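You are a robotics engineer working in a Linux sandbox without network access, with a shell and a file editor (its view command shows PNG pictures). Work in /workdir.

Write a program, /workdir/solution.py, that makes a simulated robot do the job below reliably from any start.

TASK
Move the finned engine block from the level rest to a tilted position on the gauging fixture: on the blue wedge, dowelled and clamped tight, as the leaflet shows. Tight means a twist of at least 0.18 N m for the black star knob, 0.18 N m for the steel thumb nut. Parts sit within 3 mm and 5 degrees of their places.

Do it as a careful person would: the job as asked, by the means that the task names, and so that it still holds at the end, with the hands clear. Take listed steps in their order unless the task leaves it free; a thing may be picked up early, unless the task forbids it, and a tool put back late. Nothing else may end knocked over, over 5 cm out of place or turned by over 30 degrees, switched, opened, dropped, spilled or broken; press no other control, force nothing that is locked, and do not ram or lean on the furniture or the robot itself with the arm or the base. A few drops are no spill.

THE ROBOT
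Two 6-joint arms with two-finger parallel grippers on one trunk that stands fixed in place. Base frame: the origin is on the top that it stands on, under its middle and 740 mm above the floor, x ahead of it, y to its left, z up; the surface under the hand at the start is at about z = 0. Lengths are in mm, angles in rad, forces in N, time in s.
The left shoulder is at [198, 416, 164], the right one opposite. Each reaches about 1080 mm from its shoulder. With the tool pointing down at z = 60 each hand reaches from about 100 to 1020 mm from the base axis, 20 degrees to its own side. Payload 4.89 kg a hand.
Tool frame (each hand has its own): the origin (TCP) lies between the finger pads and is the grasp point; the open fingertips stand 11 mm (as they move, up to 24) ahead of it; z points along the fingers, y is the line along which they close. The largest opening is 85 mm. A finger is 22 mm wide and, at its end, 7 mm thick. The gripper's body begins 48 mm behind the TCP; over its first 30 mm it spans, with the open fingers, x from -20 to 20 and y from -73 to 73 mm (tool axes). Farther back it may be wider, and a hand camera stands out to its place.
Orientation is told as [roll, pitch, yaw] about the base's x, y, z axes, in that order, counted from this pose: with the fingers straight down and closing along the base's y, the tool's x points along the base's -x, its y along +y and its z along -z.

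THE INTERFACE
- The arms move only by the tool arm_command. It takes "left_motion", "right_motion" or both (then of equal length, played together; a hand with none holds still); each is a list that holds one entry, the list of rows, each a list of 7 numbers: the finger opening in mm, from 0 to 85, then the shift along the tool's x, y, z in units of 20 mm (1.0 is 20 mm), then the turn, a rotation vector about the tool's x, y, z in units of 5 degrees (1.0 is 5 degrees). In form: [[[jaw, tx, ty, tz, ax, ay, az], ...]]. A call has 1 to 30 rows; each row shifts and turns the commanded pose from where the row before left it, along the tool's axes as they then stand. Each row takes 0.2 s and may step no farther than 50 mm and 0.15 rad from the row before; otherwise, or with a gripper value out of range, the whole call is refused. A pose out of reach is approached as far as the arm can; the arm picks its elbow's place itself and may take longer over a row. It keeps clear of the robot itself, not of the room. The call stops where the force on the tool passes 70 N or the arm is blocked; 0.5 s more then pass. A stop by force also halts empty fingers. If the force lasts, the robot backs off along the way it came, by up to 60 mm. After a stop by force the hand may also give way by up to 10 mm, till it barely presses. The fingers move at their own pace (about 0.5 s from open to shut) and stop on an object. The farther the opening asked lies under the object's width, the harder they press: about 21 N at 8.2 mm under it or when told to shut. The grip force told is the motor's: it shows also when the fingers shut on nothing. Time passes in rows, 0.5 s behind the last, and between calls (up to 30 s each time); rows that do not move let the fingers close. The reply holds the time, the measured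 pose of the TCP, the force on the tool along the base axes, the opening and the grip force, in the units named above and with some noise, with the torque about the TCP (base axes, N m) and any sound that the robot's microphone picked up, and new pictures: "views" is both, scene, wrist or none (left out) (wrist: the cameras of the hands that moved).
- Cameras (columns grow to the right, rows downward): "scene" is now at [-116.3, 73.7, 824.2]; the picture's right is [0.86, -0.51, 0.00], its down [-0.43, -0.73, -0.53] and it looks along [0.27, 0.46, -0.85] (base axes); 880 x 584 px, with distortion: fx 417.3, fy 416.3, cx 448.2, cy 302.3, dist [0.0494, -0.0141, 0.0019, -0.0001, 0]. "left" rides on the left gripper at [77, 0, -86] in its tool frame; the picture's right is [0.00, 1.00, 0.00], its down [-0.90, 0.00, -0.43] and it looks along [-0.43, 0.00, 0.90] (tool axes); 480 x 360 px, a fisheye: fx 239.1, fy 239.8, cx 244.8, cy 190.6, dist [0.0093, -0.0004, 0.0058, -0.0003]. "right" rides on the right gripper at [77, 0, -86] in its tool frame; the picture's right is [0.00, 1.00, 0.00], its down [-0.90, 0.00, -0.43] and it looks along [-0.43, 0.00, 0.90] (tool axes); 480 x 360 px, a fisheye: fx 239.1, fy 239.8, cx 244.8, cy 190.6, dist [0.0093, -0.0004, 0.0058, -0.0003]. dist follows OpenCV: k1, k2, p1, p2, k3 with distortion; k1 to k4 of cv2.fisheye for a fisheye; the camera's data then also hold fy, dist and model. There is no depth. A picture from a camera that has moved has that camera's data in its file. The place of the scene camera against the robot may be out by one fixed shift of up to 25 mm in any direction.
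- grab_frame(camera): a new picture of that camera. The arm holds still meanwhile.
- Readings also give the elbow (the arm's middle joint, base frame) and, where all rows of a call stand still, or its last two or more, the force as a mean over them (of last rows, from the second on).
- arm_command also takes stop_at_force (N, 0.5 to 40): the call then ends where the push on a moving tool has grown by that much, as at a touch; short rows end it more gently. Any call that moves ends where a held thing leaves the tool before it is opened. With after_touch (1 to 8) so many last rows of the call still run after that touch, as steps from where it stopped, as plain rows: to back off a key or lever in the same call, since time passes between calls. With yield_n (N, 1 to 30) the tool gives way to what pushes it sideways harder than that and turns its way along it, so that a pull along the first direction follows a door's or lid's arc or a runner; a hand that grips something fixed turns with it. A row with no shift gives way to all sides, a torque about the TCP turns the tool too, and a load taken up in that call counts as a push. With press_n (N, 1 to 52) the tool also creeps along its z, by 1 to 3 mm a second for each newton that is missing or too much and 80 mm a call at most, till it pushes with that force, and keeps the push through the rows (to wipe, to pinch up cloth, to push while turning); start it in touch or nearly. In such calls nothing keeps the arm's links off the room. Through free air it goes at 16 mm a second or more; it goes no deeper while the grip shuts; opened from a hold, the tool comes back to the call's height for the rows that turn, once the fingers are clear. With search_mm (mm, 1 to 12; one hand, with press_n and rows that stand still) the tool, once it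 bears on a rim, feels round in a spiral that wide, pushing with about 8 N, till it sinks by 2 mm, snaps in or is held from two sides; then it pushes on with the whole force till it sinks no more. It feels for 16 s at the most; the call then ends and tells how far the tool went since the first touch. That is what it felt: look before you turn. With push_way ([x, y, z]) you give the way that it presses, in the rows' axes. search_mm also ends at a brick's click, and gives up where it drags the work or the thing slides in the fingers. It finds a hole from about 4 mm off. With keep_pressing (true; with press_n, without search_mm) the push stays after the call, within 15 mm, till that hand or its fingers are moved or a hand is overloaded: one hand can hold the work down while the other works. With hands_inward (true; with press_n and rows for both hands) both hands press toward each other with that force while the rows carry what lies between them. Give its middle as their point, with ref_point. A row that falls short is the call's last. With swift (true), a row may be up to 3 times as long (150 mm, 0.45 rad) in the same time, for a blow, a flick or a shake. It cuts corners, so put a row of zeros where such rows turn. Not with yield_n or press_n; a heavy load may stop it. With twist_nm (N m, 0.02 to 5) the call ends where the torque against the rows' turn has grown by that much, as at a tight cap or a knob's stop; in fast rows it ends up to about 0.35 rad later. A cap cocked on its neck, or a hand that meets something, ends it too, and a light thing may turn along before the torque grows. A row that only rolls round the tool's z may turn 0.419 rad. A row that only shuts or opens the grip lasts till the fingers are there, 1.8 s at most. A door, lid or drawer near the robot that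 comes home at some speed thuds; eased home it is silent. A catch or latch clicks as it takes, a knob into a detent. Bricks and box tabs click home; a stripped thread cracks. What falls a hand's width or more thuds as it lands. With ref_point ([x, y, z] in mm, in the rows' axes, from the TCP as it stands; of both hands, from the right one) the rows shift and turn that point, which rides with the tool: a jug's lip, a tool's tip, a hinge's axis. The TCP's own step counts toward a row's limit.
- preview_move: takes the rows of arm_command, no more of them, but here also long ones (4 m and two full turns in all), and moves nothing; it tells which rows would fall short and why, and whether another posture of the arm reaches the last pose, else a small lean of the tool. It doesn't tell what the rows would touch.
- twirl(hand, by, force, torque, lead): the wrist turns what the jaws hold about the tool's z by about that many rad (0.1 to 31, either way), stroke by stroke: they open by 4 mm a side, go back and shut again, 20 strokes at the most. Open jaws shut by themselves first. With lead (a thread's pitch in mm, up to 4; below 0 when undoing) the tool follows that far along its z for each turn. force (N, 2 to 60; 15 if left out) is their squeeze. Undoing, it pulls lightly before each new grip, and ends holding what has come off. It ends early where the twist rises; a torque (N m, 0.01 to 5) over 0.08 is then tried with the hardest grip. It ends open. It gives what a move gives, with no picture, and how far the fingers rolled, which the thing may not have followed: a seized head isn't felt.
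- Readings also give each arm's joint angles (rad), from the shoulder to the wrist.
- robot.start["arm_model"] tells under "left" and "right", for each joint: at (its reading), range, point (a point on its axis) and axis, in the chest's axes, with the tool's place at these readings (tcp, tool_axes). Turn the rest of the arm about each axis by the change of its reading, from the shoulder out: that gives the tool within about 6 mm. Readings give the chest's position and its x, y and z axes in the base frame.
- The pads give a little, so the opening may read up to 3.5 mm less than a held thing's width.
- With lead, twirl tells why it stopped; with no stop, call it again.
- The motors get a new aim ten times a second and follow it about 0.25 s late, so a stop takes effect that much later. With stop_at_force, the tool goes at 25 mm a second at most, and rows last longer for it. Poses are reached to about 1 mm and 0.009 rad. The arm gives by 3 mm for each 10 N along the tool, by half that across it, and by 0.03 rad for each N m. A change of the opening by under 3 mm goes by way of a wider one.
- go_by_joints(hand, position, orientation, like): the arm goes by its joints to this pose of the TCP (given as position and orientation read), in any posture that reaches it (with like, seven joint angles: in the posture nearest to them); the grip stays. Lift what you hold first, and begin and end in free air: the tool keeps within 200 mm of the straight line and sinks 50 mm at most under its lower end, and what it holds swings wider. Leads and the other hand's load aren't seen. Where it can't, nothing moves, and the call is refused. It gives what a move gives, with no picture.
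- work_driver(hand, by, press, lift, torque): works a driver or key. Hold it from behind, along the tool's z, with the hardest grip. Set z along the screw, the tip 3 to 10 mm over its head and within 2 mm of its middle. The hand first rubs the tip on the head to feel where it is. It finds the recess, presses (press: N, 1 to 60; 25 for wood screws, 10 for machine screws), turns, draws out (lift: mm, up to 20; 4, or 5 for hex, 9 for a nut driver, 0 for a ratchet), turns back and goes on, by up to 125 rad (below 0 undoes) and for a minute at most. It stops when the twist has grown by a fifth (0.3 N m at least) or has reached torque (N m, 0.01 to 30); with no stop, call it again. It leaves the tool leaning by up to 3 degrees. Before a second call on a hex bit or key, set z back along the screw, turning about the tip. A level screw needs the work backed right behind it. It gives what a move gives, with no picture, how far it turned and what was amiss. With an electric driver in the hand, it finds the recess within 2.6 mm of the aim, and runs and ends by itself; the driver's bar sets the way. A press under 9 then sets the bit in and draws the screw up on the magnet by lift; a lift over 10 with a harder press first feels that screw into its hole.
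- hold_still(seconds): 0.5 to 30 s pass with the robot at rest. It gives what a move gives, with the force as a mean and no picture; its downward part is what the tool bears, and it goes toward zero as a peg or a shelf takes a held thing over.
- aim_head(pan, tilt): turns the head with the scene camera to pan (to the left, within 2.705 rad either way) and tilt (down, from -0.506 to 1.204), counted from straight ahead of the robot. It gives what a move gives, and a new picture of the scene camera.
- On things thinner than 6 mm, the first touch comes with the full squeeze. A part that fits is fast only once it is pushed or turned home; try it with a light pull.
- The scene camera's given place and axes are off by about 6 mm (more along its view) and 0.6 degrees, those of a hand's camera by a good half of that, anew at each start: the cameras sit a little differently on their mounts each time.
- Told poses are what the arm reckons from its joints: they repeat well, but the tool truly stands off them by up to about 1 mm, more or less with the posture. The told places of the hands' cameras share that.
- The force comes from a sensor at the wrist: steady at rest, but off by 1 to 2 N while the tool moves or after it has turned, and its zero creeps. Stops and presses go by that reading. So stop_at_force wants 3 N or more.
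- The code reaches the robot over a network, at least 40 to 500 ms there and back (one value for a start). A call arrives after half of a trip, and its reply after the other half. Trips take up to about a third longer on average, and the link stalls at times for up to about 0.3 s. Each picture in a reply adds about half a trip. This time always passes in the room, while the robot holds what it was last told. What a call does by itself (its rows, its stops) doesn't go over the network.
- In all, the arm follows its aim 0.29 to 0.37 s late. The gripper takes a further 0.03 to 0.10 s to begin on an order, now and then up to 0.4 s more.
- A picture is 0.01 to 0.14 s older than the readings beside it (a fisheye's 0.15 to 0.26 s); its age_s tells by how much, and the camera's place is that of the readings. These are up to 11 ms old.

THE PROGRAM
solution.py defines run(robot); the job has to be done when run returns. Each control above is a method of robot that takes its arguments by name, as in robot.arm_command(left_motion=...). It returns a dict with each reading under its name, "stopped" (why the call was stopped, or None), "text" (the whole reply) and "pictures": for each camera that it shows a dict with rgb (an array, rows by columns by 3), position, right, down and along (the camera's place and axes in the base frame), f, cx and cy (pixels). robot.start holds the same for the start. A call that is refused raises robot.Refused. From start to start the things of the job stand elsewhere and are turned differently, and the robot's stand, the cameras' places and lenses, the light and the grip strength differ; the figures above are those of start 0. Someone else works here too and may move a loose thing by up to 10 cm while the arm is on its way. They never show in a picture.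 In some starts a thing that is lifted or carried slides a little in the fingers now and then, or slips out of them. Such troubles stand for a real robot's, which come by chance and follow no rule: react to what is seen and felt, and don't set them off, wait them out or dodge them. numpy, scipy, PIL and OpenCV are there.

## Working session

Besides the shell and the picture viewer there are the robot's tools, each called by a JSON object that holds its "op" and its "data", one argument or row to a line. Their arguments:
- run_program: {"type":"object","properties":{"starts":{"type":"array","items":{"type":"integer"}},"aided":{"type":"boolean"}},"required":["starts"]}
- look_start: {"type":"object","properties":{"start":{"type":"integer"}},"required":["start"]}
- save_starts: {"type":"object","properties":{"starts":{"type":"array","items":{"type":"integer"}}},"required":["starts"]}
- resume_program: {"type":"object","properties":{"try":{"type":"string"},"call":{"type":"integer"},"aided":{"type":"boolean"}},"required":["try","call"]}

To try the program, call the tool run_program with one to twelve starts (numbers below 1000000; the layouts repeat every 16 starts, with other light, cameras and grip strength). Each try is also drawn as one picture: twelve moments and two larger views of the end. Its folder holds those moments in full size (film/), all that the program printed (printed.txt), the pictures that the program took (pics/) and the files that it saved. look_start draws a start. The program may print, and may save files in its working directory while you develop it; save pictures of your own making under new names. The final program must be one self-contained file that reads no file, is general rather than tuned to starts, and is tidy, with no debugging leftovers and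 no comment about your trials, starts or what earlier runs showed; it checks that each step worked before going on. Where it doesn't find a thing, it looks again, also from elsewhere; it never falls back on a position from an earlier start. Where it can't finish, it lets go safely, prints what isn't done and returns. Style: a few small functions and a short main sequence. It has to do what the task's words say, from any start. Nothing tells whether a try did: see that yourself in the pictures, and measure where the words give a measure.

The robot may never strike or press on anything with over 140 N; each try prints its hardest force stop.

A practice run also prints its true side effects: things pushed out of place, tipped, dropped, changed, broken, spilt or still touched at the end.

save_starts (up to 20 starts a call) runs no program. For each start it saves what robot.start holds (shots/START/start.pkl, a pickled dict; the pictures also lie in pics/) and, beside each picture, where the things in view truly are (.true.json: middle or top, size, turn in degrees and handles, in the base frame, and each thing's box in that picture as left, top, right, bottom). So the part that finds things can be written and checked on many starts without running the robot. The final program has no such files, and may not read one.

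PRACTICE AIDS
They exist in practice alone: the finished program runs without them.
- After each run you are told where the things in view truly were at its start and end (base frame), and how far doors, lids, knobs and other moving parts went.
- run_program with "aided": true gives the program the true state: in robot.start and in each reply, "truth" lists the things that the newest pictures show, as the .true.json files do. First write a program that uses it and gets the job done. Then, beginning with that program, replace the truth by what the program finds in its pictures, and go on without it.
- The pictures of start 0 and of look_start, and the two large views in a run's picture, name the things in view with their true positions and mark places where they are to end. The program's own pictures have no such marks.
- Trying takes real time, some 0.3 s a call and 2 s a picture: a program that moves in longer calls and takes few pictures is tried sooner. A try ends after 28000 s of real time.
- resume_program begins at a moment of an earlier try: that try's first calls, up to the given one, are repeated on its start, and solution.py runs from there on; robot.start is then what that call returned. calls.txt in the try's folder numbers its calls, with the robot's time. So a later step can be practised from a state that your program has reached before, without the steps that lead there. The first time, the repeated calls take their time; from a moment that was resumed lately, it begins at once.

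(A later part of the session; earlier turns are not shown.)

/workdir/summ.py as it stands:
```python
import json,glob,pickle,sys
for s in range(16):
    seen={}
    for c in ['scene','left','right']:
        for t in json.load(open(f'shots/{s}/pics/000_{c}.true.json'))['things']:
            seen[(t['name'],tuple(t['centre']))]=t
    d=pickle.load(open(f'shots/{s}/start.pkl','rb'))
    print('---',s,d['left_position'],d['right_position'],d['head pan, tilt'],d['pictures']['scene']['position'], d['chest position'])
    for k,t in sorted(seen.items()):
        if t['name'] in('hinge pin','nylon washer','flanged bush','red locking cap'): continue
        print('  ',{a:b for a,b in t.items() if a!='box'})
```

View /workdir/pics/s15.png

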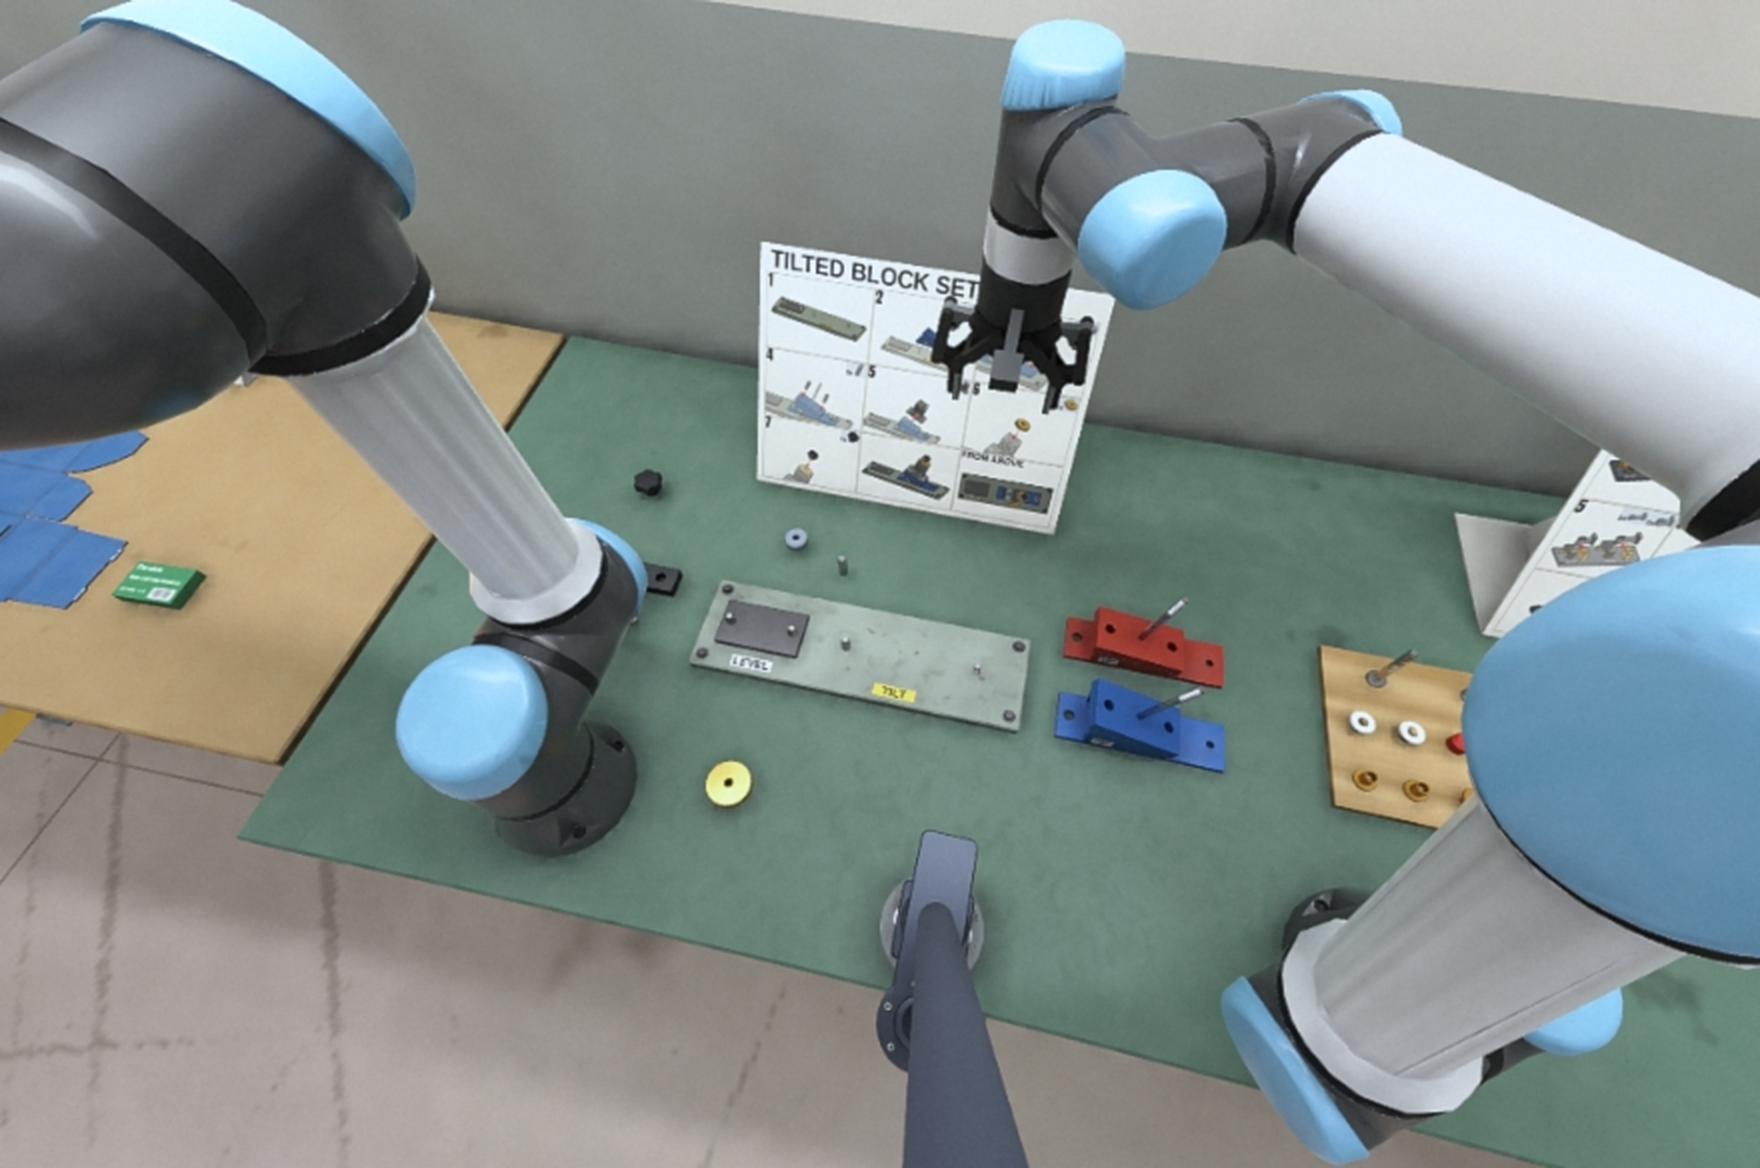

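```bash
cd /workdir; cat > lib.py <<'E'
import numpy as np, cv2
from scipy.spatial.transform import Rotation as Rot
R0=np.diag([-1.,1,-1])
def ori2R(o): return Rot.from_euler('xyz',o).as_matrix()@R0
def R2ori(R): return Rot.from_matrix(R@R0).as_euler('xyz')
def rz(a): return Rot.from_euler('z',a).as_matrix()
def ry(a): return Rot.from_euler('y',a).as_matrix()
def rx(a): return Rot.from_euler('x',a).as_matrix()
CAM=np.array([77.,0,-86]); 
CAMR=np.array([[0,1,0],[-0.9019,0,-0.4318],[-0.4318,0,0.9019]]).T
class Arm:
    def __init__(s,robot,hand):
        s.r=robot;s.h=hand;s.last=robot.start;s.jaw=min(85,robot.start[hand+'_opening']);s.sync()
    def sync(s):
        s.p=np.array(s.last[s.h+'_position'],float);s.R=ori2R(s.last[s.h+'_orientation'])
    def rows(s,p,R,jaw=None,step=45,astep=0.14,p0=None,R0_=None):
        jaw=s.jaw if jaw is None else jaw
        p0=s.p if p0 is None else p0; Ra=s.R if R0_ is None else R0_
        rv=Rot.from_matrix(Ra.T@R).as_rotvec()
        n=max(1,int(np.ceil(max(np.linalg.norm(p-p0)/step,np.linalg.norm(rv)/astep))))
        out=[];Rc=Ra
        for i in range(n):
            out.append([float(jaw),*(Rc.T@(p-p0)/n/20).tolist(),*(np.degrees(rv)/n/5).tolist()])
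            Rc=Rc@Rot.from_rotvec(rv/n).as_matrix()
        return out
    def send(s,rows,**kw):
        for i in range(0,len(rows),30):
            k=dict(kw)
            if i+30<len(rows): k.pop('views',None)
            s.last=s.r.arm_command(**{s.h+'_motion':[rows[i:i+30]]},**k)
            if s.last['stopped']: print('STOP',s.last['stopped']);break
        s.jaw=rows[-1][0];s.sync();return s.last
    def move(s,p,R=None,jaw=None,step=45,**kw):
        p=np.array(p,float);R=s.R if R is None else R
        r=s.send(s.rows(p,R,jaw,step),**kw)
        e=np.linalg.norm(s.p-p)
        if e>2: print('short',e,p,s.p,r['text'][-300:])
        return r
    def look(s,target,dist,R):
        c=np.array(target)-dist*(R@CAMR[:,2])
        s.move(c-R@CAM,R)
        return s.r.grab_frame(camera=s.h)
E
cat > solution.py <<'E'
from lib import *
def run(robot):
    a=Arm(robot,'right')
    print(robot.start.get('truth'))
    r=robot.aim_head(pan=0.2,tilt=0.85); print(r['text'])
    R=ori2R([0,-0.6,0])
    a.move([380,139,330],R)
    r=robot.grab_frame(camera='right');print(r['text']);print(r['pictures']['right'].keys())
    print(R@CAMR, r['pictures']['right']['along'])
    for z,x in((215,640),(130,600),(50,560)):
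        for y in (240,139,40):
            a.look([x,y,z+10],190,R)
E
```

```text
(no output)
```

{"op": "run_program", "data": {
  "starts": [15],
  "aided": true
}}

```text
start 15: the program crashed; ended at 0 s after 0 calls; force stops 0; side effects: none; picture: runs/003_start15/film.png
truly, at the start (base frame, mm): blue tilt wedge middle [260.0, -213.0, 50.0], turned -90.0 degrees; steel dowel middle [286.0, 558.0, 18.0], turned 63.0 degrees; steel dowel middle [397.0, 193.0, 18.0], turned 47.0 degrees; finned engine block middle [281.0, 473.0, 49.0], turned -142.0 degrees; brass clamp disc middle [97.0, 244.0, 8.0], turned -161.0 degrees; steel thumb nut middle [427.0, 264.0, 9.0], turned 146.0 degrees; black star knob middle [470.0, 487.0, 13.0], turned 170.0 degrees; leaflet middle [614.0, 139.0, 133.0], turned -90.0 degrees; bearing box middle [190.0, 1005.0, 8.0], turned -87.0 degrees; red tilt wedge middle [365.0, -206.0, 58.0], turned -90.0 degrees; blue mailer right inner wall middle [190.0, 1131.0, 2.0], turned to 0.0 degrees (shut 90.0, open 0.0); blue mailer right wall top middle [190.0, 1170.0, 2.0], turned to 0.0 degrees (shut 90.0, open 0.0)
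truly, at the end (base frame, mm): blue tilt wedge middle [260.0, -213.0, 50.0], turned -90.0 degrees; steel dowel middle [286.0, 558.0, 18.0], turned 63.0 degrees; steel dowel middle [397.0, 193.0, 18.0], turned 47.0 degrees; finned engine block middle [281.0, 473.0, 49.0], turned -142.0 degrees; brass clamp disc middle [97.0, 244.0, 8.0], turned -161.0 degrees; steel thumb nut middle [427.0, 264.0, 9.0], turned 146.0 degrees; black star knob middle [470.0, 487.0, 13.0], turned 170.0 degrees; leaflet middle [614.0, 139.0, 133.0], turned -90.0 degrees; bearing box middle [190.0, 1005.0, 8.0], turned -87.0 degrees; red tilt wedge middle [365.0, -206.0, 58.0], turned -90.0 degrees; blue mailer right inner wall middle [190.0, 1131.0, 2.0], turned to 0.0 degrees (shut 90.0, open 0.0); blue mailer right wall top middle [190.0, 1170.0, 2.0], turned to 0.0 degrees (shut 90.0, open 0.0)
truly, parts that move: blue mailer right inner wall turns from 90 (shut) to 0 (open) degrees: 0 at the start, 0 to 0 on the way, 0 at the end; blue mailer right wall top turns from 90 (shut) to 0 (open) degrees: 0 at the start, 0 to 0 on the way, 0 at the end
Traceback (most recent call last):
  File "solution.py", line 1, in <module>
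    from lib import *
ModuleNotFoundError: No module named 'lib'
```

```bash
cd /workdir; mkdir -p exp; sed '1d' solution.py > exp/e1.py; cat lib.py exp/e1.py > solution.py
```

```text
(no output)
```

{"op": "run_program", "data": {
  "starts": [15],
  "aided": true
}}

```text
start 15: the program ran to its end; ended at 20 s after 21 calls; force stops 0; side effects: none; picture: runs/004_start15/film.png
truly, at the start (base frame, mm): blue tilt wedge middle [260.0, -213.0, 50.0], turned -90.0 degrees; steel dowel middle [286.0, 558.0, 18.0], turned 63.0 degrees; steel dowel middle [397.0, 193.0, 18.0], turned 47.0 degrees; finned engine block middle [281.0, 473.0, 49.0], turned -142.0 degrees; brass clamp disc middle [97.0, 244.0, 8.0], turned -161.0 degrees; steel thumb nut middle [427.0, 264.0, 9.0], turned 146.0 degrees; black star knob middle [470.0, 487.0, 13.0], turned 170.0 degrees; leaflet middle [614.0, 139.0, 133.0], turned -90.0 degrees; bearing box middle [190.0, 1005.0, 8.0], turned -87.0 degrees; red tilt wedge middle [365.0, -206.0, 58.0], turned -90.0 degrees; blue mailer right inner wall middle [190.0, 1131.0, 2.0], turned to 0.0 degrees (shut 90.0, open 0.0); blue mailer right wall top middle [190.0, 1170.0, 2.0], turned to 0.0 degrees (shut 90.0, open 0.0)
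truly, at the end (base frame, mm): blue tilt wedge middle [260.0, -213.0, 50.0], turned -90.0 degrees; steel dowel middle [286.0, 558.0, 18.0], turned 63.0 degrees; steel dowel middle [397.0, 193.0, 18.0], turned 47.0 degrees; finned engine block middle [281.0, 473.0, 49.0], turned -142.0 degrees; brass clamp disc middle [97.0, 244.0, 8.0], turned -161.0 degrees; steel thumb nut middle [427.0, 264.0, 9.0], turned 146.0 degrees; black star knob middle [470.0, 487.0, 13.0], turned 170.0 degrees; leaflet middle [614.0, 139.0, 133.0], turned -90.0 degrees; red tilt wedge middle [365.0, -206.0, 58.0], turned -90.0 degrees; bearing box middle [190.0, 1005.0, 8.0], turned -87.0 degrees; blue mailer right inner wall middle [190.0, 1131.0, 2.0], turned to 0.0 degrees (shut 90.0, open 0.0); blue mailer right wall top middle [190.0, 1170.0, 2.0], turned to 0.0 degrees (shut 90.0, open 0.0)
truly, parts that move: blue mailer right inner wall turns from 90 (shut) to 0 (open) degrees: 0 at the start, 0 to 0 on the way, 0 at the end; blue mailer right wall top turns from 90 (shut) to 0 (open) degrees: 0 at the start, 0 to 0 on the way, 0 at the end
 36.0]}, {'name': 'steel dowel', 'centre': [397.0, 193.0, 18.0], 'size': [12.0, 12.0, 36.0], 'yaw': 47.0, 'tilt': 0, 'foot_top_z': [0.0, 36.0]}, {'name': 'finned engine block', 'centre': [281.0, 473.0, 49.0], 'size': [100.0, 56.0, 78.0], 'yaw': -142.0, 'tilt': 11, 'foot_top_z': [0.0, 99.0]}, {'name': 'brass clamp disc', 'centre': [97.0, 244.0, 8.0], 'size': [50.0, 50.0, 15.0], 'yaw': -161.0, 'tilt': 0, 'foot_top_z': [0.0, 15.0]}, {'name': 'steel thumb nut', 'centre': [427.0, 264.0, 9.0], 'size': [30.0, 30.0, 18.0], 'yaw': 146.0, 'tilt': 0, 'foot_top_z': [0.0, 18.0]}, {'name': 'black star knob', 'centre': [470.0, 487.0, 13.0], 'size': [39.0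, 39.0, 26.0], 'yaw': 170.0, 'tilt': 0, 'foot_top_z': [0.0, 27.0]}, {'name': 'leaflet', 'centre': [614.0, 139.0, 133.0], 'size': [420.0, 193.0, 265.0], 'yaw': -90.0, 'tilt': 0, 'foot_top_z': [0.0, 265.0]}, {'name': 'bearing box', 'centre': [190.0, 1005.0, 8.0], 'size': [75.0, 50.0, 16.0], 'yaw': -87.0, 'tilt': 0, 'foot_top_z': [0.0, 16.0]}, {'name': 'red tilt wedge', 'centre': [365.0, -206.0, 58.0], 'size': [188.0, 56.0, 149.0], 'yaw': -90.0, 'tilt': 10, 'foot_top_z': [-32.0, 147.0]}, {'name': 'blue mailer right inner wall', 'centre': [190.0, 1131.0, 2.0], 'handles': [[190.0, 1103.0, 2.0]], 'moves': 'turns', 'axis': [-1.0, 0.0, 0.0], 'pivot': [190.0, 1167.0, 2.0], 'now': 0.0, 'shut_open': [90.0, 0.0]}, {'name': 'blue mailer right wall top', 'centre': [190.0, 1170.0, 2.0], 'moves': 'turns', 'axis': [-1.0, 0.0, 0.0], 'pivot': [190.0, 1174.0, 2.0], 'now': 0.0, 'shut_open': [90.0, 0.0]}]
t: 1.3
left_position: [208.3, 914.3, 346.8]
left_orientation: [0.0, 0.0, -0.002]
left_ft_force: [0.2, -0.1, 0.1]
left_moment: [0.02, 0.03, 0.0]
left_opening: 85.1
left_grip_force: 0.1
left_joint angles: [-1.541, 0.016, 0.0, 1.557, 1.573, 1.571, -1.543]
left_elbow: [67.1, 426.1, 589.0]
right_position: [473.7, 32.2, 277.7]
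right_orientation: [0.0, -0.002, 0.0]
right_ft_force: [0.2, 0.0, 0.0]
right_moment: [-0.01, 0.03, 0.0]
right_opening: 85.1
right_grip_force: 0.1
right_joint angles: [0.609, 0.262, 0.0, 1.45, 1.712, 1.571, 0.609]
right_elbow: [146.0, -351.0, 575.1]
chest position: [0.1, -0.0, 164.1]
chest axes: [[1.0, 0.0, 0.0], [0.0, 1.0, 0.0], [0.0, 0.0, 1.0]]
head pan, tilt: [0.202, 0.85]
taken
dict_keys(['position', 'right', 'down', 'along', 'f', 'cx', 'cy', 'fy', 'dist', 'model', 'age_s', 'rgb'])
[[ 0.          0.50055757  0.86563097]
 [ 1.          0.          0.        ]
 [ 0.          0.86563097 -0.50055757]] [ 0.8655 -0.0011 -0.5009]
```

```bash
cd /workdir; ls runs/004_start15 runs/004_start15/*/; cat runs/004_start15/calls.txt | cut -c1-200; cat > mont.py <<'E'
import sys
from PIL import Image, ImageDraw
out,n,sc=sys.argv[1],int(sys.argv[2]),float(sys.argv[3]);fs=sys.argv[4:]
ims=[Image.open(f).convert('RGB') for f in fs]
w,h=[int(max(i.size[k] for i in ims)*sc) for k in (0,1)]
M=Image.new('RGB',(w*n,h*((len(ims)+n-1)//n)))
for i,im in enumerate(ims):
    im=im.resize((int(im.size[0]*sc),int(im.size[1]*sc)),Image.LANCZOS)
    ImageDraw.Draw(im).text((3,3),fs[i].split('/')[-1],fill=(255,255,0))
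    M.paste(im,((i%n)*w,(i//n)*h))
M.save(out)
E
python3 mont.py pics/m.png 3 1.3 $(ls runs/004_start15/pics/*right.png | tail -9)
```

```text
runs/004_start15:
calls.txt
film
film.png
pics
printed.txt
solution.py

runs/004_start15/film/:
00_0s.png
01_0s.png
02_1s.png
03_1s.png
04_7s.png
05_7s.png
06_13s.png
07_13s.png
08_18s.png
09_18s.png
10_20s.png
11_20s.png

runs/004_start15/pics/:
000_left.json
000_left.png
000_right.json
000_right.png
000_scene.json
000_scene.png
001_scene.json
001_scene.png
003_right.json
003_right.png
005_right.json
005_right.png
008_right.json
008_right.png
010_right.json
010_right.png
012_right.json
012_right.png
015_right.json
015_right.png
017_right.json
017_right.png
019_right.json
019_right.png
022_right.json
022_right.png
024_right.json
024_right.png
1 1.3 s aim_head
2 3.2 s arm_command
3 3.5 s grab_frame
4 5.6 s arm_command
5 5.8 s grab_frame
6 7.3 s arm_command
7 7.5 s grab_frame
8 9.0 s arm_command
9 9.2 s grab_frame
10 11.1 s arm_command
11 11.3 s grab_frame
12 12.8 s arm_command
13 13.0 s grab_frame
14 14.6 s arm_command
15 14.8 s grab_frame
16 16.7 s arm_command
17 16.9 s grab_frame
18 18.4 s arm_command
19 18.6 s grab_frame
20 20.1 s arm_command
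21 20.3 s grab_frame
```

View /workdir/pics/m.png

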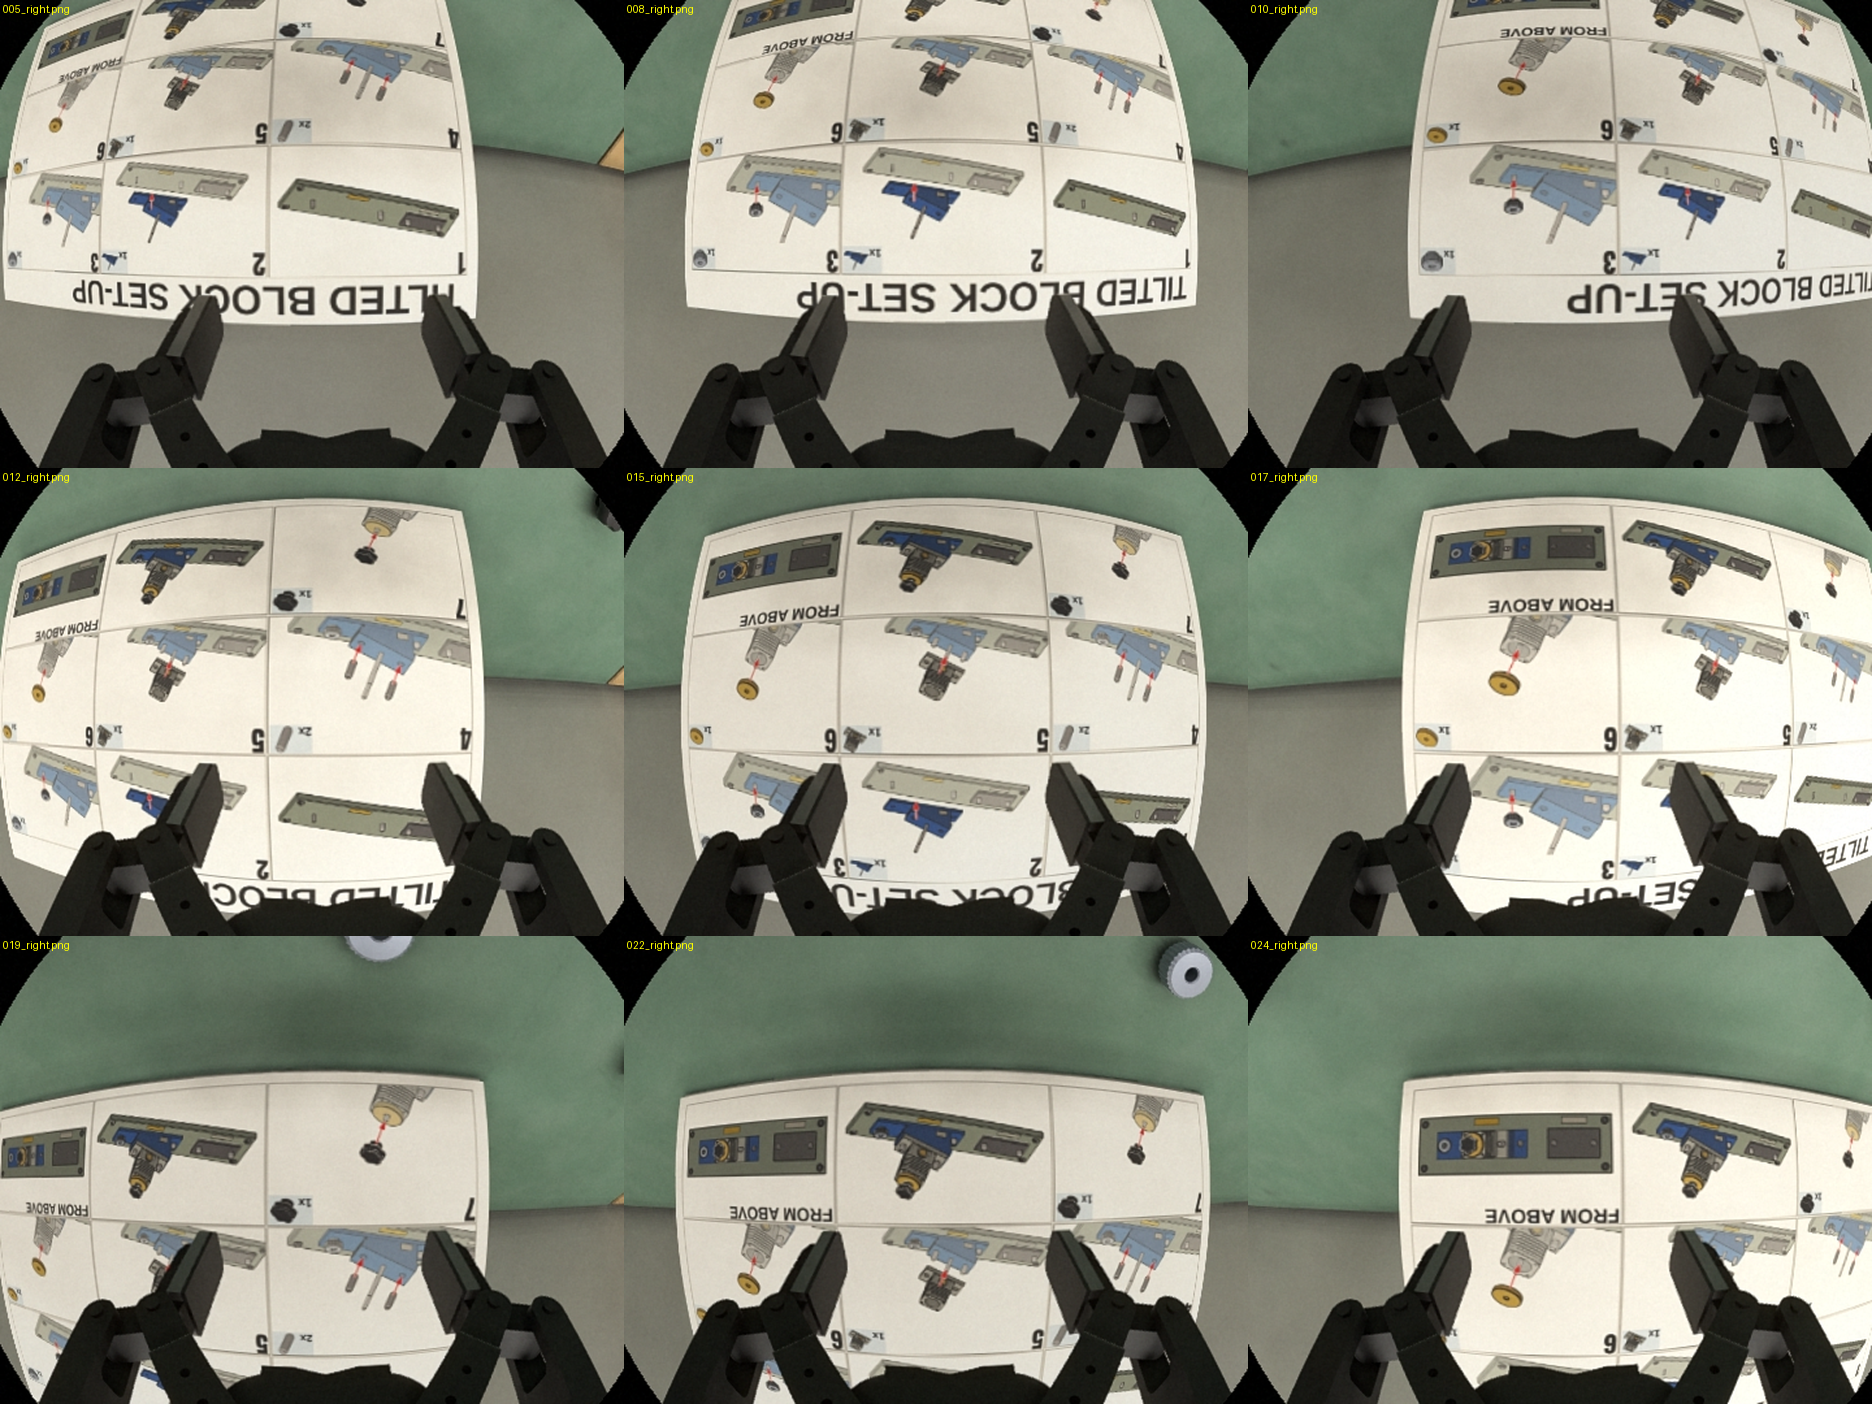

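```bash
cd /workdir; python3 - <<'E'
from PIL import Image
d='runs/004_start15/pics/'
L=[('024_right.png',(125,110,295,230)),('022_right.png',(160,110,330,230)),('015_right.png',(160,105,330,225)),('017_right.png',(125,105,295,225)),('019_right.png',(200,110,370,230)),('012_right.png',(200,105,370,225)),('008_right.png',(160,100,330,220)),('010_right.png',(125,100,295,220)),('017_right.png',(125,10,295,130))]
M=Image.new('RGB',(680*3,480*3))
for i,(f,b) in enumerate(L):
    M.paste(Image.open(d+f).crop(b).rotate(180).resize((680,480),Image.BICUBIC),((i%3)*680,(i//3)*480))
M.save('pics/m.png')
E
```

```text
(no output)
```

View /workdir/pics/m.png

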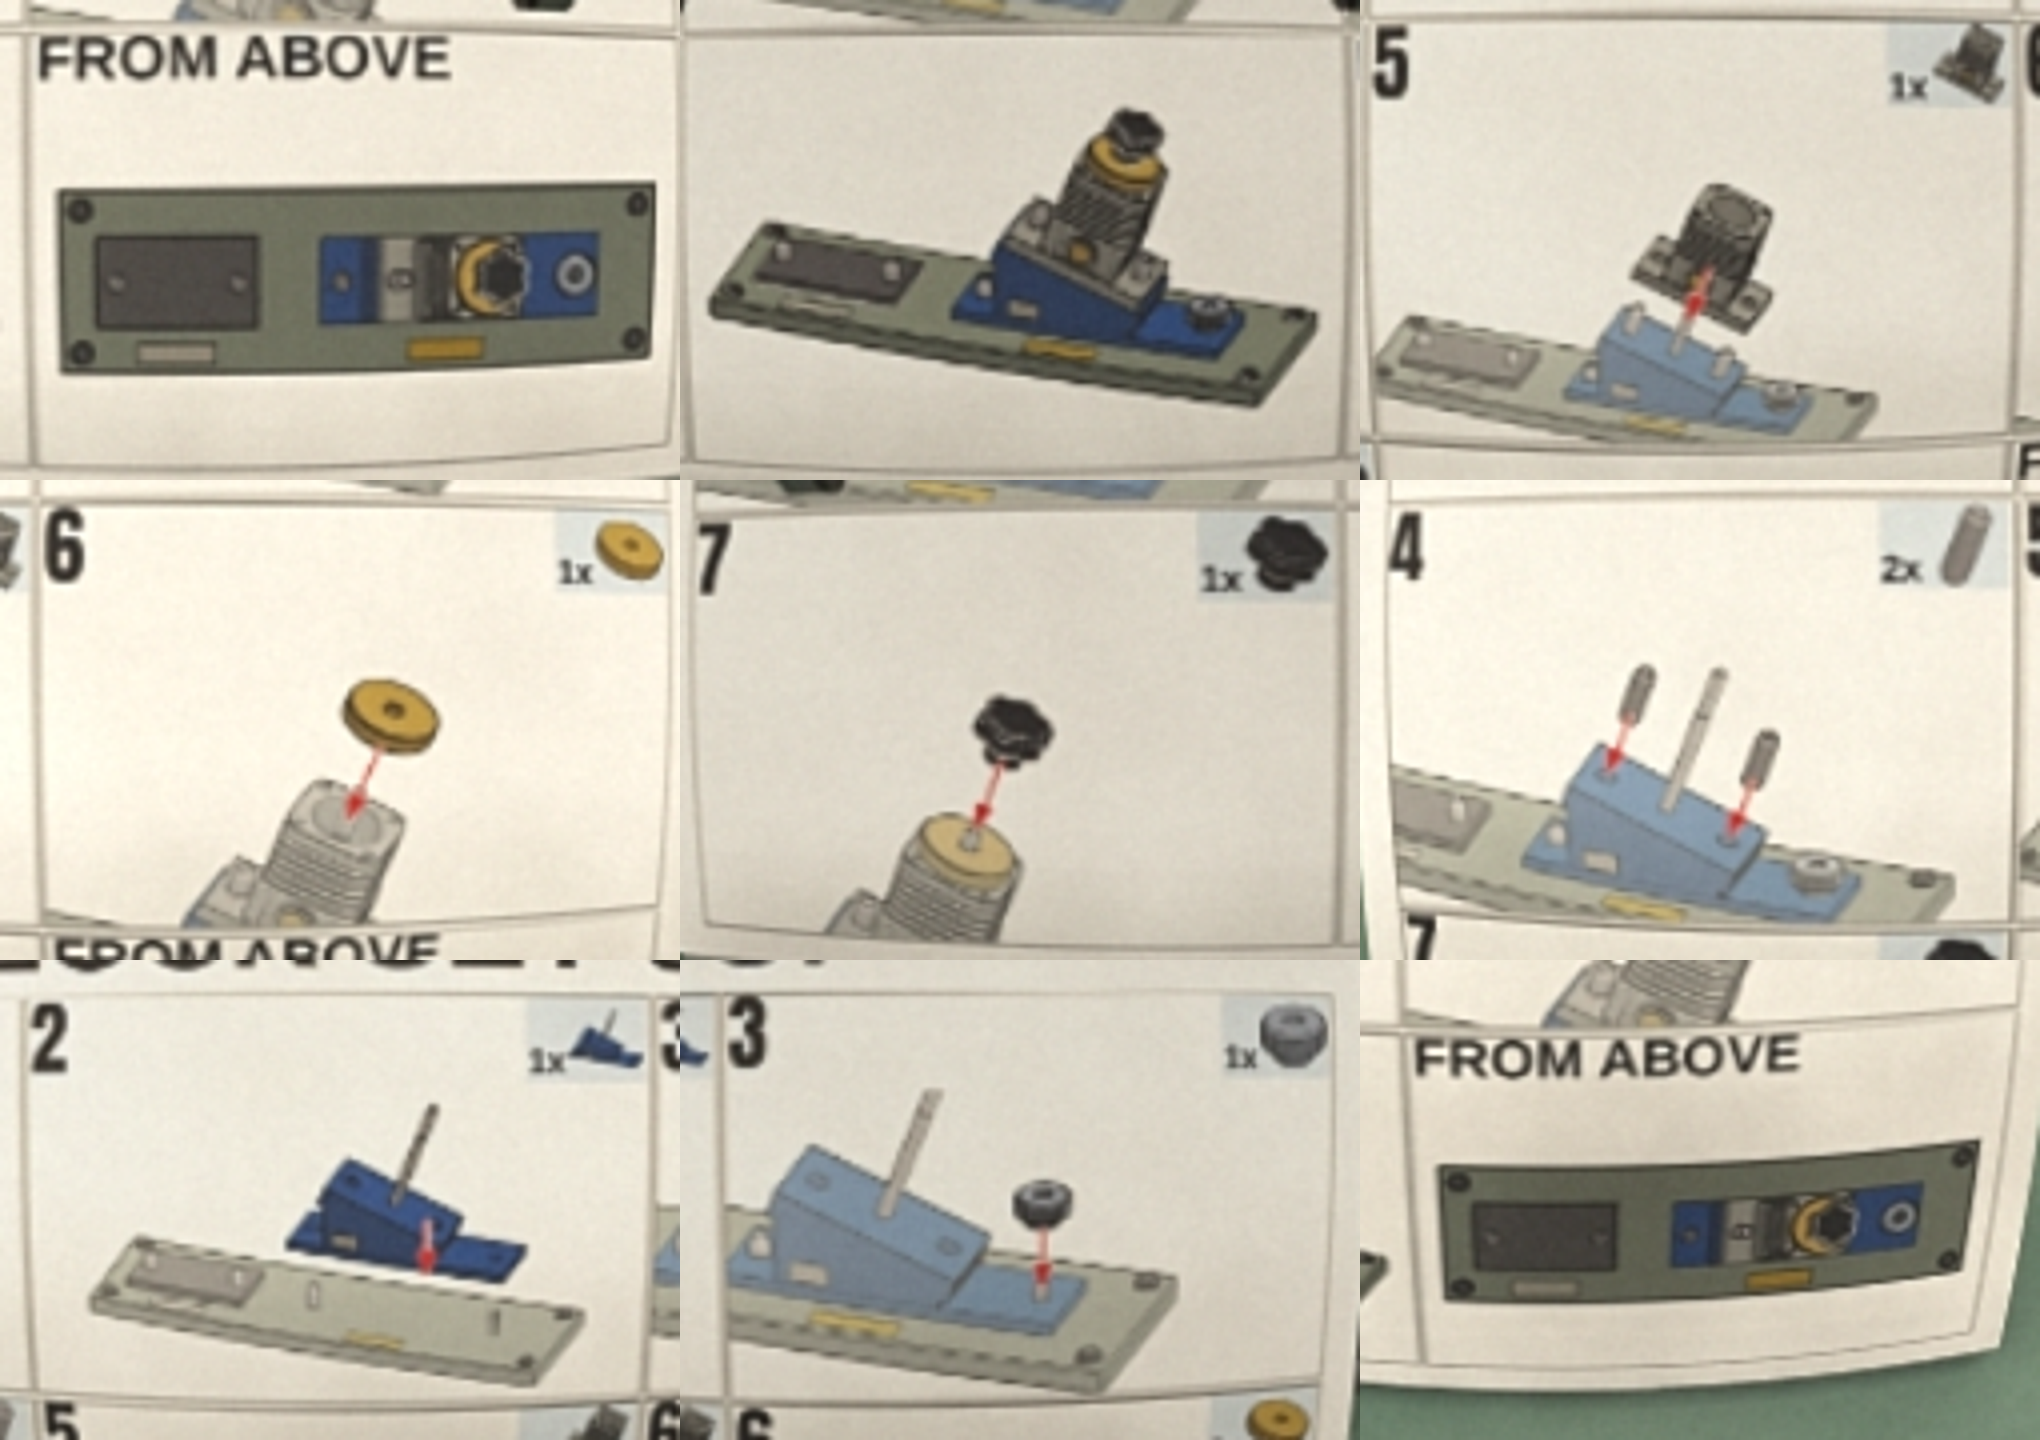

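View /workdir/runs/004_start15/film.png

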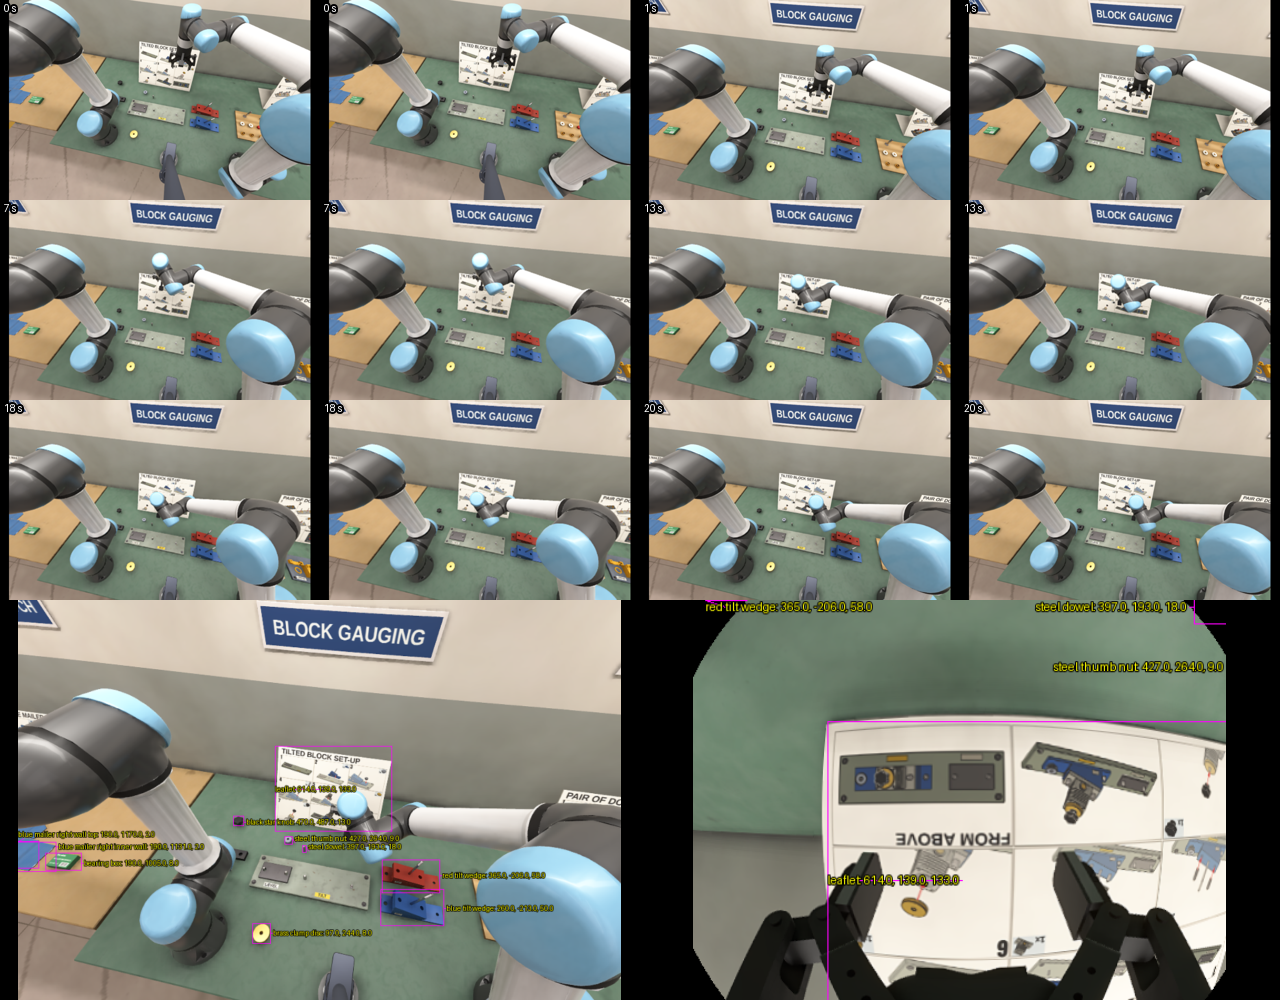

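```bash
cd /workdir
cat > exp/e2.py <<'E'
def camR(az,el):
    "tool R so that camera looks in azimuth az, el below horizontal"
    return rz(az)@ry(-(np.pi/2-el-0.4466))@R0
def run(robot):
    a=Arm(robot,'right')
    d=np.radians
    def views(t,dist,L):
        for az,el in L:
            R=camR(d(az),d(el))
            c=np.array(t)-dist*(R@CAMR[:,2]);p=c-R@CAM
            a.move(a.p+[0,0,max(0,190-a.p[2])])
            a.move([p[0],p[1],max(p[2],190)],R)
            a.look(t,dist,R);print(t,az,el,a.p,a.last['right_joint angles'])
    views([260,-213,45],215,[(0,90),(0,64),(0,40),(80,50),(-80,55)])
    views([260,-270,10],170,[(0,80)])
    views([260,-140,30],170,[(-60,70)])
    views([290,20,20],160,[(0,90),(0,50),(80,55)])
    views([290,160,20],160,[(0,90),(0,50),(80,55)])
    views([290,280,20],170,[(0,90),(70,55)])
    views([290,150,16],330,[(0,90)])
    views([427,264,9],150,[(0,80),(30,30)])
    views([397,193,18],160,[(30,35)])
    views([97,244,8],150,[(90,80),(90,30)])
E
cat lib.py exp/e2.py > solution.py
```

```text
(no output)
```

{"op": "run_program", "data": {
  "starts": [15]
}}

```text
start 15: the program ran to its end; ended at 116 s after 84 calls; force stops 0; side effects: none; picture: runs/005_start15/film.png
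truly, at the start (base frame, mm): blue tilt wedge middle [260.0, -213.0, 50.0], turned -90.0 degrees; steel dowel middle [286.0, 558.0, 18.0], turned 63.0 degrees; steel dowel middle [397.0, 193.0, 18.0], turned 47.0 degrees; finned engine block middle [281.0, 473.0, 49.0], turned -142.0 degrees; brass clamp disc middle [97.0, 244.0, 8.0], turned -161.0 degrees; steel thumb nut middle [427.0, 264.0, 9.0], turned 146.0 degrees; black star knob middle [470.0, 487.0, 13.0], turned 170.0 degrees; leaflet middle [614.0, 139.0, 133.0], turned -90.0 degrees; bearing box middle [190.0, 1005.0, 8.0], turned -87.0 degrees; red tilt wedge middle [365.0, -206.0, 58.0], turned -90.0 degrees; blue mailer right inner wall middle [190.0, 1131.0, 2.0], turned to 0.0 degrees (shut 90.0, open 0.0); blue mailer right wall top middle [190.0, 1170.0, 2.0], turned to 0.0 degrees (shut 90.0, open 0.0)
truly, at the end (base frame, mm): blue tilt wedge middle [260.0, -213.0, 50.0], turned -90.0 degrees; steel dowel middle [286.0, 558.0, 18.0], turned 63.0 degrees; steel dowel middle [397.0, 193.0, 18.0], turned 47.0 degrees; finned engine block middle [281.0, 473.0, 49.0], turned -142.0 degrees; brass clamp disc middle [97.0, 244.0, 8.0], turned -161.0 degrees; steel thumb nut middle [427.0, 264.0, 9.0], turned 146.0 degrees; black star knob middle [470.0, 487.0, 13.0], turned 170.0 degrees; dowel holder middle [330.0, 440.0, 8.0], turned -90.0 degrees; bearing box middle [190.0, 1005.0, 8.0], turned -87.0 degrees; blue mailer right inner wall middle [190.0, 1131.0, 2.0], turned to 0.0 degrees (shut 90.0, open 0.0); blue mailer right wall top middle [190.0, 1170.0, 2.0], turned to 0.0 degrees (shut 90.0, open 0.0)
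truly, parts that move: blue mailer right inner wall turns from 90 (shut) to 0 (open) degrees: 0 at the start, 0 to 0 on the way, 0 at the end; blue mailer right wall top turns from 90 (shut) to 0 (open) degrees: 0 at the start, 0 to 0 on the way, 0 at the end
.0, 2.473, 1.909, 1.574, 0.347]
[260, -213, 45] 0 40 [ 200.4 -213.   135.7] [0.689, -0.766, 0.0, 2.719, 2.288, 1.838, 0.646]
[260, -213, 45] 80 50 [ 252.2 -255.   146.1] [-0.159, -0.871, 0.0, 2.588, 1.723, 1.323, -1.55]
[260, -213, 45] -80 55 [ 254.6 -180.5  149.1] [0.565, -0.347, 0.0, 2.365, 1.95, 1.723, 1.97]
[260, -270, 10] 0 80 [ 280.8 -270.3   73.7] [0.054, -0.267, 0.0, 2.496, 1.955, 1.555, 0.054]
[260, -140, 30] -60 70 [ 265.2 -148.8   96.3] [0.443, -0.258, 0.0, 2.478, 2.211, 1.475, 1.492]
[290, 20, 20] 0 90 [321.8  20.   69.2] [0.637, 0.367, 0.0, 1.855, 1.85, 1.304, 0.588]
[290, 20, 20] 0 50 [282.7  20.4  77.5] [0.929, 0.194, 0.0, 2.189, 2.531, 1.772, 0.911]
[290, 20, 20] 80 55 [288.7  17.7  79.2] [0.764, 0.148, 0.0, 2.215, 2.494, 1.473, -0.627]
[290, 160, 20] 0 90 [322.2 160.7  69.2] [0.81, 0.599, 0.0, 1.499, 1.778, 1.25, 0.754]
[290, 160, 20] 0 50 [282.9 158.8  77.9] [1.072, 0.445, 0.0, 1.808, 2.375, 1.791, 1.061]
[290, 160, 20] 80 55 [289.7 157.6  79. ] [0.946, 0.407, 0.0, 1.861, 2.414, 1.499, -0.449]
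[290, 280, 20] 0 90 [323.  280.   78.6] [0.916, 0.822, 0.0, 1.082, 1.627, 1.22, 0.869]
[290, 280, 20] 70 55 [287.4 273.6  87.5] [1.059, 0.607, 0.0, 1.508, 2.281, 1.543, -0.161]
[290, 150, 16] 0 90 [322.5 150.4 235.3] [0.799, 0.447, 0.0, 1.283, 1.405, 1.257, 0.749]
[427, 264, 9] 0 80 [452.5 263.8  54.1] [0.819, 0.923, 0.0, 0.942, 1.676, 1.374, 0.801]
[427, 264, 9] 30 30 [410.5 255.1  56.1] [0.997, 0.712, 0.0, 1.66, 2.916, 1.829, 0.4]
[397, 193, 18] 30 35 [377.7 182.   72.7] [0.963, 0.536, 0.0, 1.871, 2.875, 1.785, 0.386]
short 2.0416712414755254 [ 97.         269.02416544 190.        ] [ 97.6 270.7 191. ] 
right_joint angles: [1.342, 0.656, 0.0, 1.042, 1.433, 1.628, -0.216]
right_elbow: [112.0, -165.9, 501.0]
right joints allow a turn about the tool's z of: [0.873, -1.047]
chest position: [0.1, -0.0, 164.1]
chest axes: [[1.0, 0.0, 0.0], [0.0, 1.0, 0.0], [0.0, 0.0, 1.0]]
head pan, tilt: [0.216, 1.045]
short 96.32569101418864 [ 97.         269.02416544  52.18569077] [ 97.9 270.2 148.5] oached as far as the arm can: row 2 (row 2: the arm would meet the other arm; short by 27.0 mm and 0.0 rad)
right joints allow a turn about the tool's z of: [0.0, -0.175]
chest position: [0.1, -0.0, 164.1]
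chest axes: [[1.0, 0.0, 0.0], [0.0, 1.0, 0.0], [0.0, 0.0, 1.0]]
head pan, tilt: [0.216, 1.045]
[97, 244, 8] 90 80 [ 97.9 270.2 148.5] [1.34, 0.677, 0.0, 1.119, 1.529, 1.625, -0.216]
[97, 244, 8] 90 30 [ 96.9 225.8  54.9] [1.23, 0.504, 0.0, 2.091, 3.164, 1.379, -0.281]
```

```bash
cd /workdir; F=$(ls runs/005_start15/pics/*right.png | tail -n +2); echo $F | wc -w; python3 mont.py pics/m.png 3 1.4 $(echo $F | cut -d' ' -f1-9); python3 mont.py pics/m2.png 4 1.05 $(echo $F | cut -d' ' -f10-21)
```

```text
21
```

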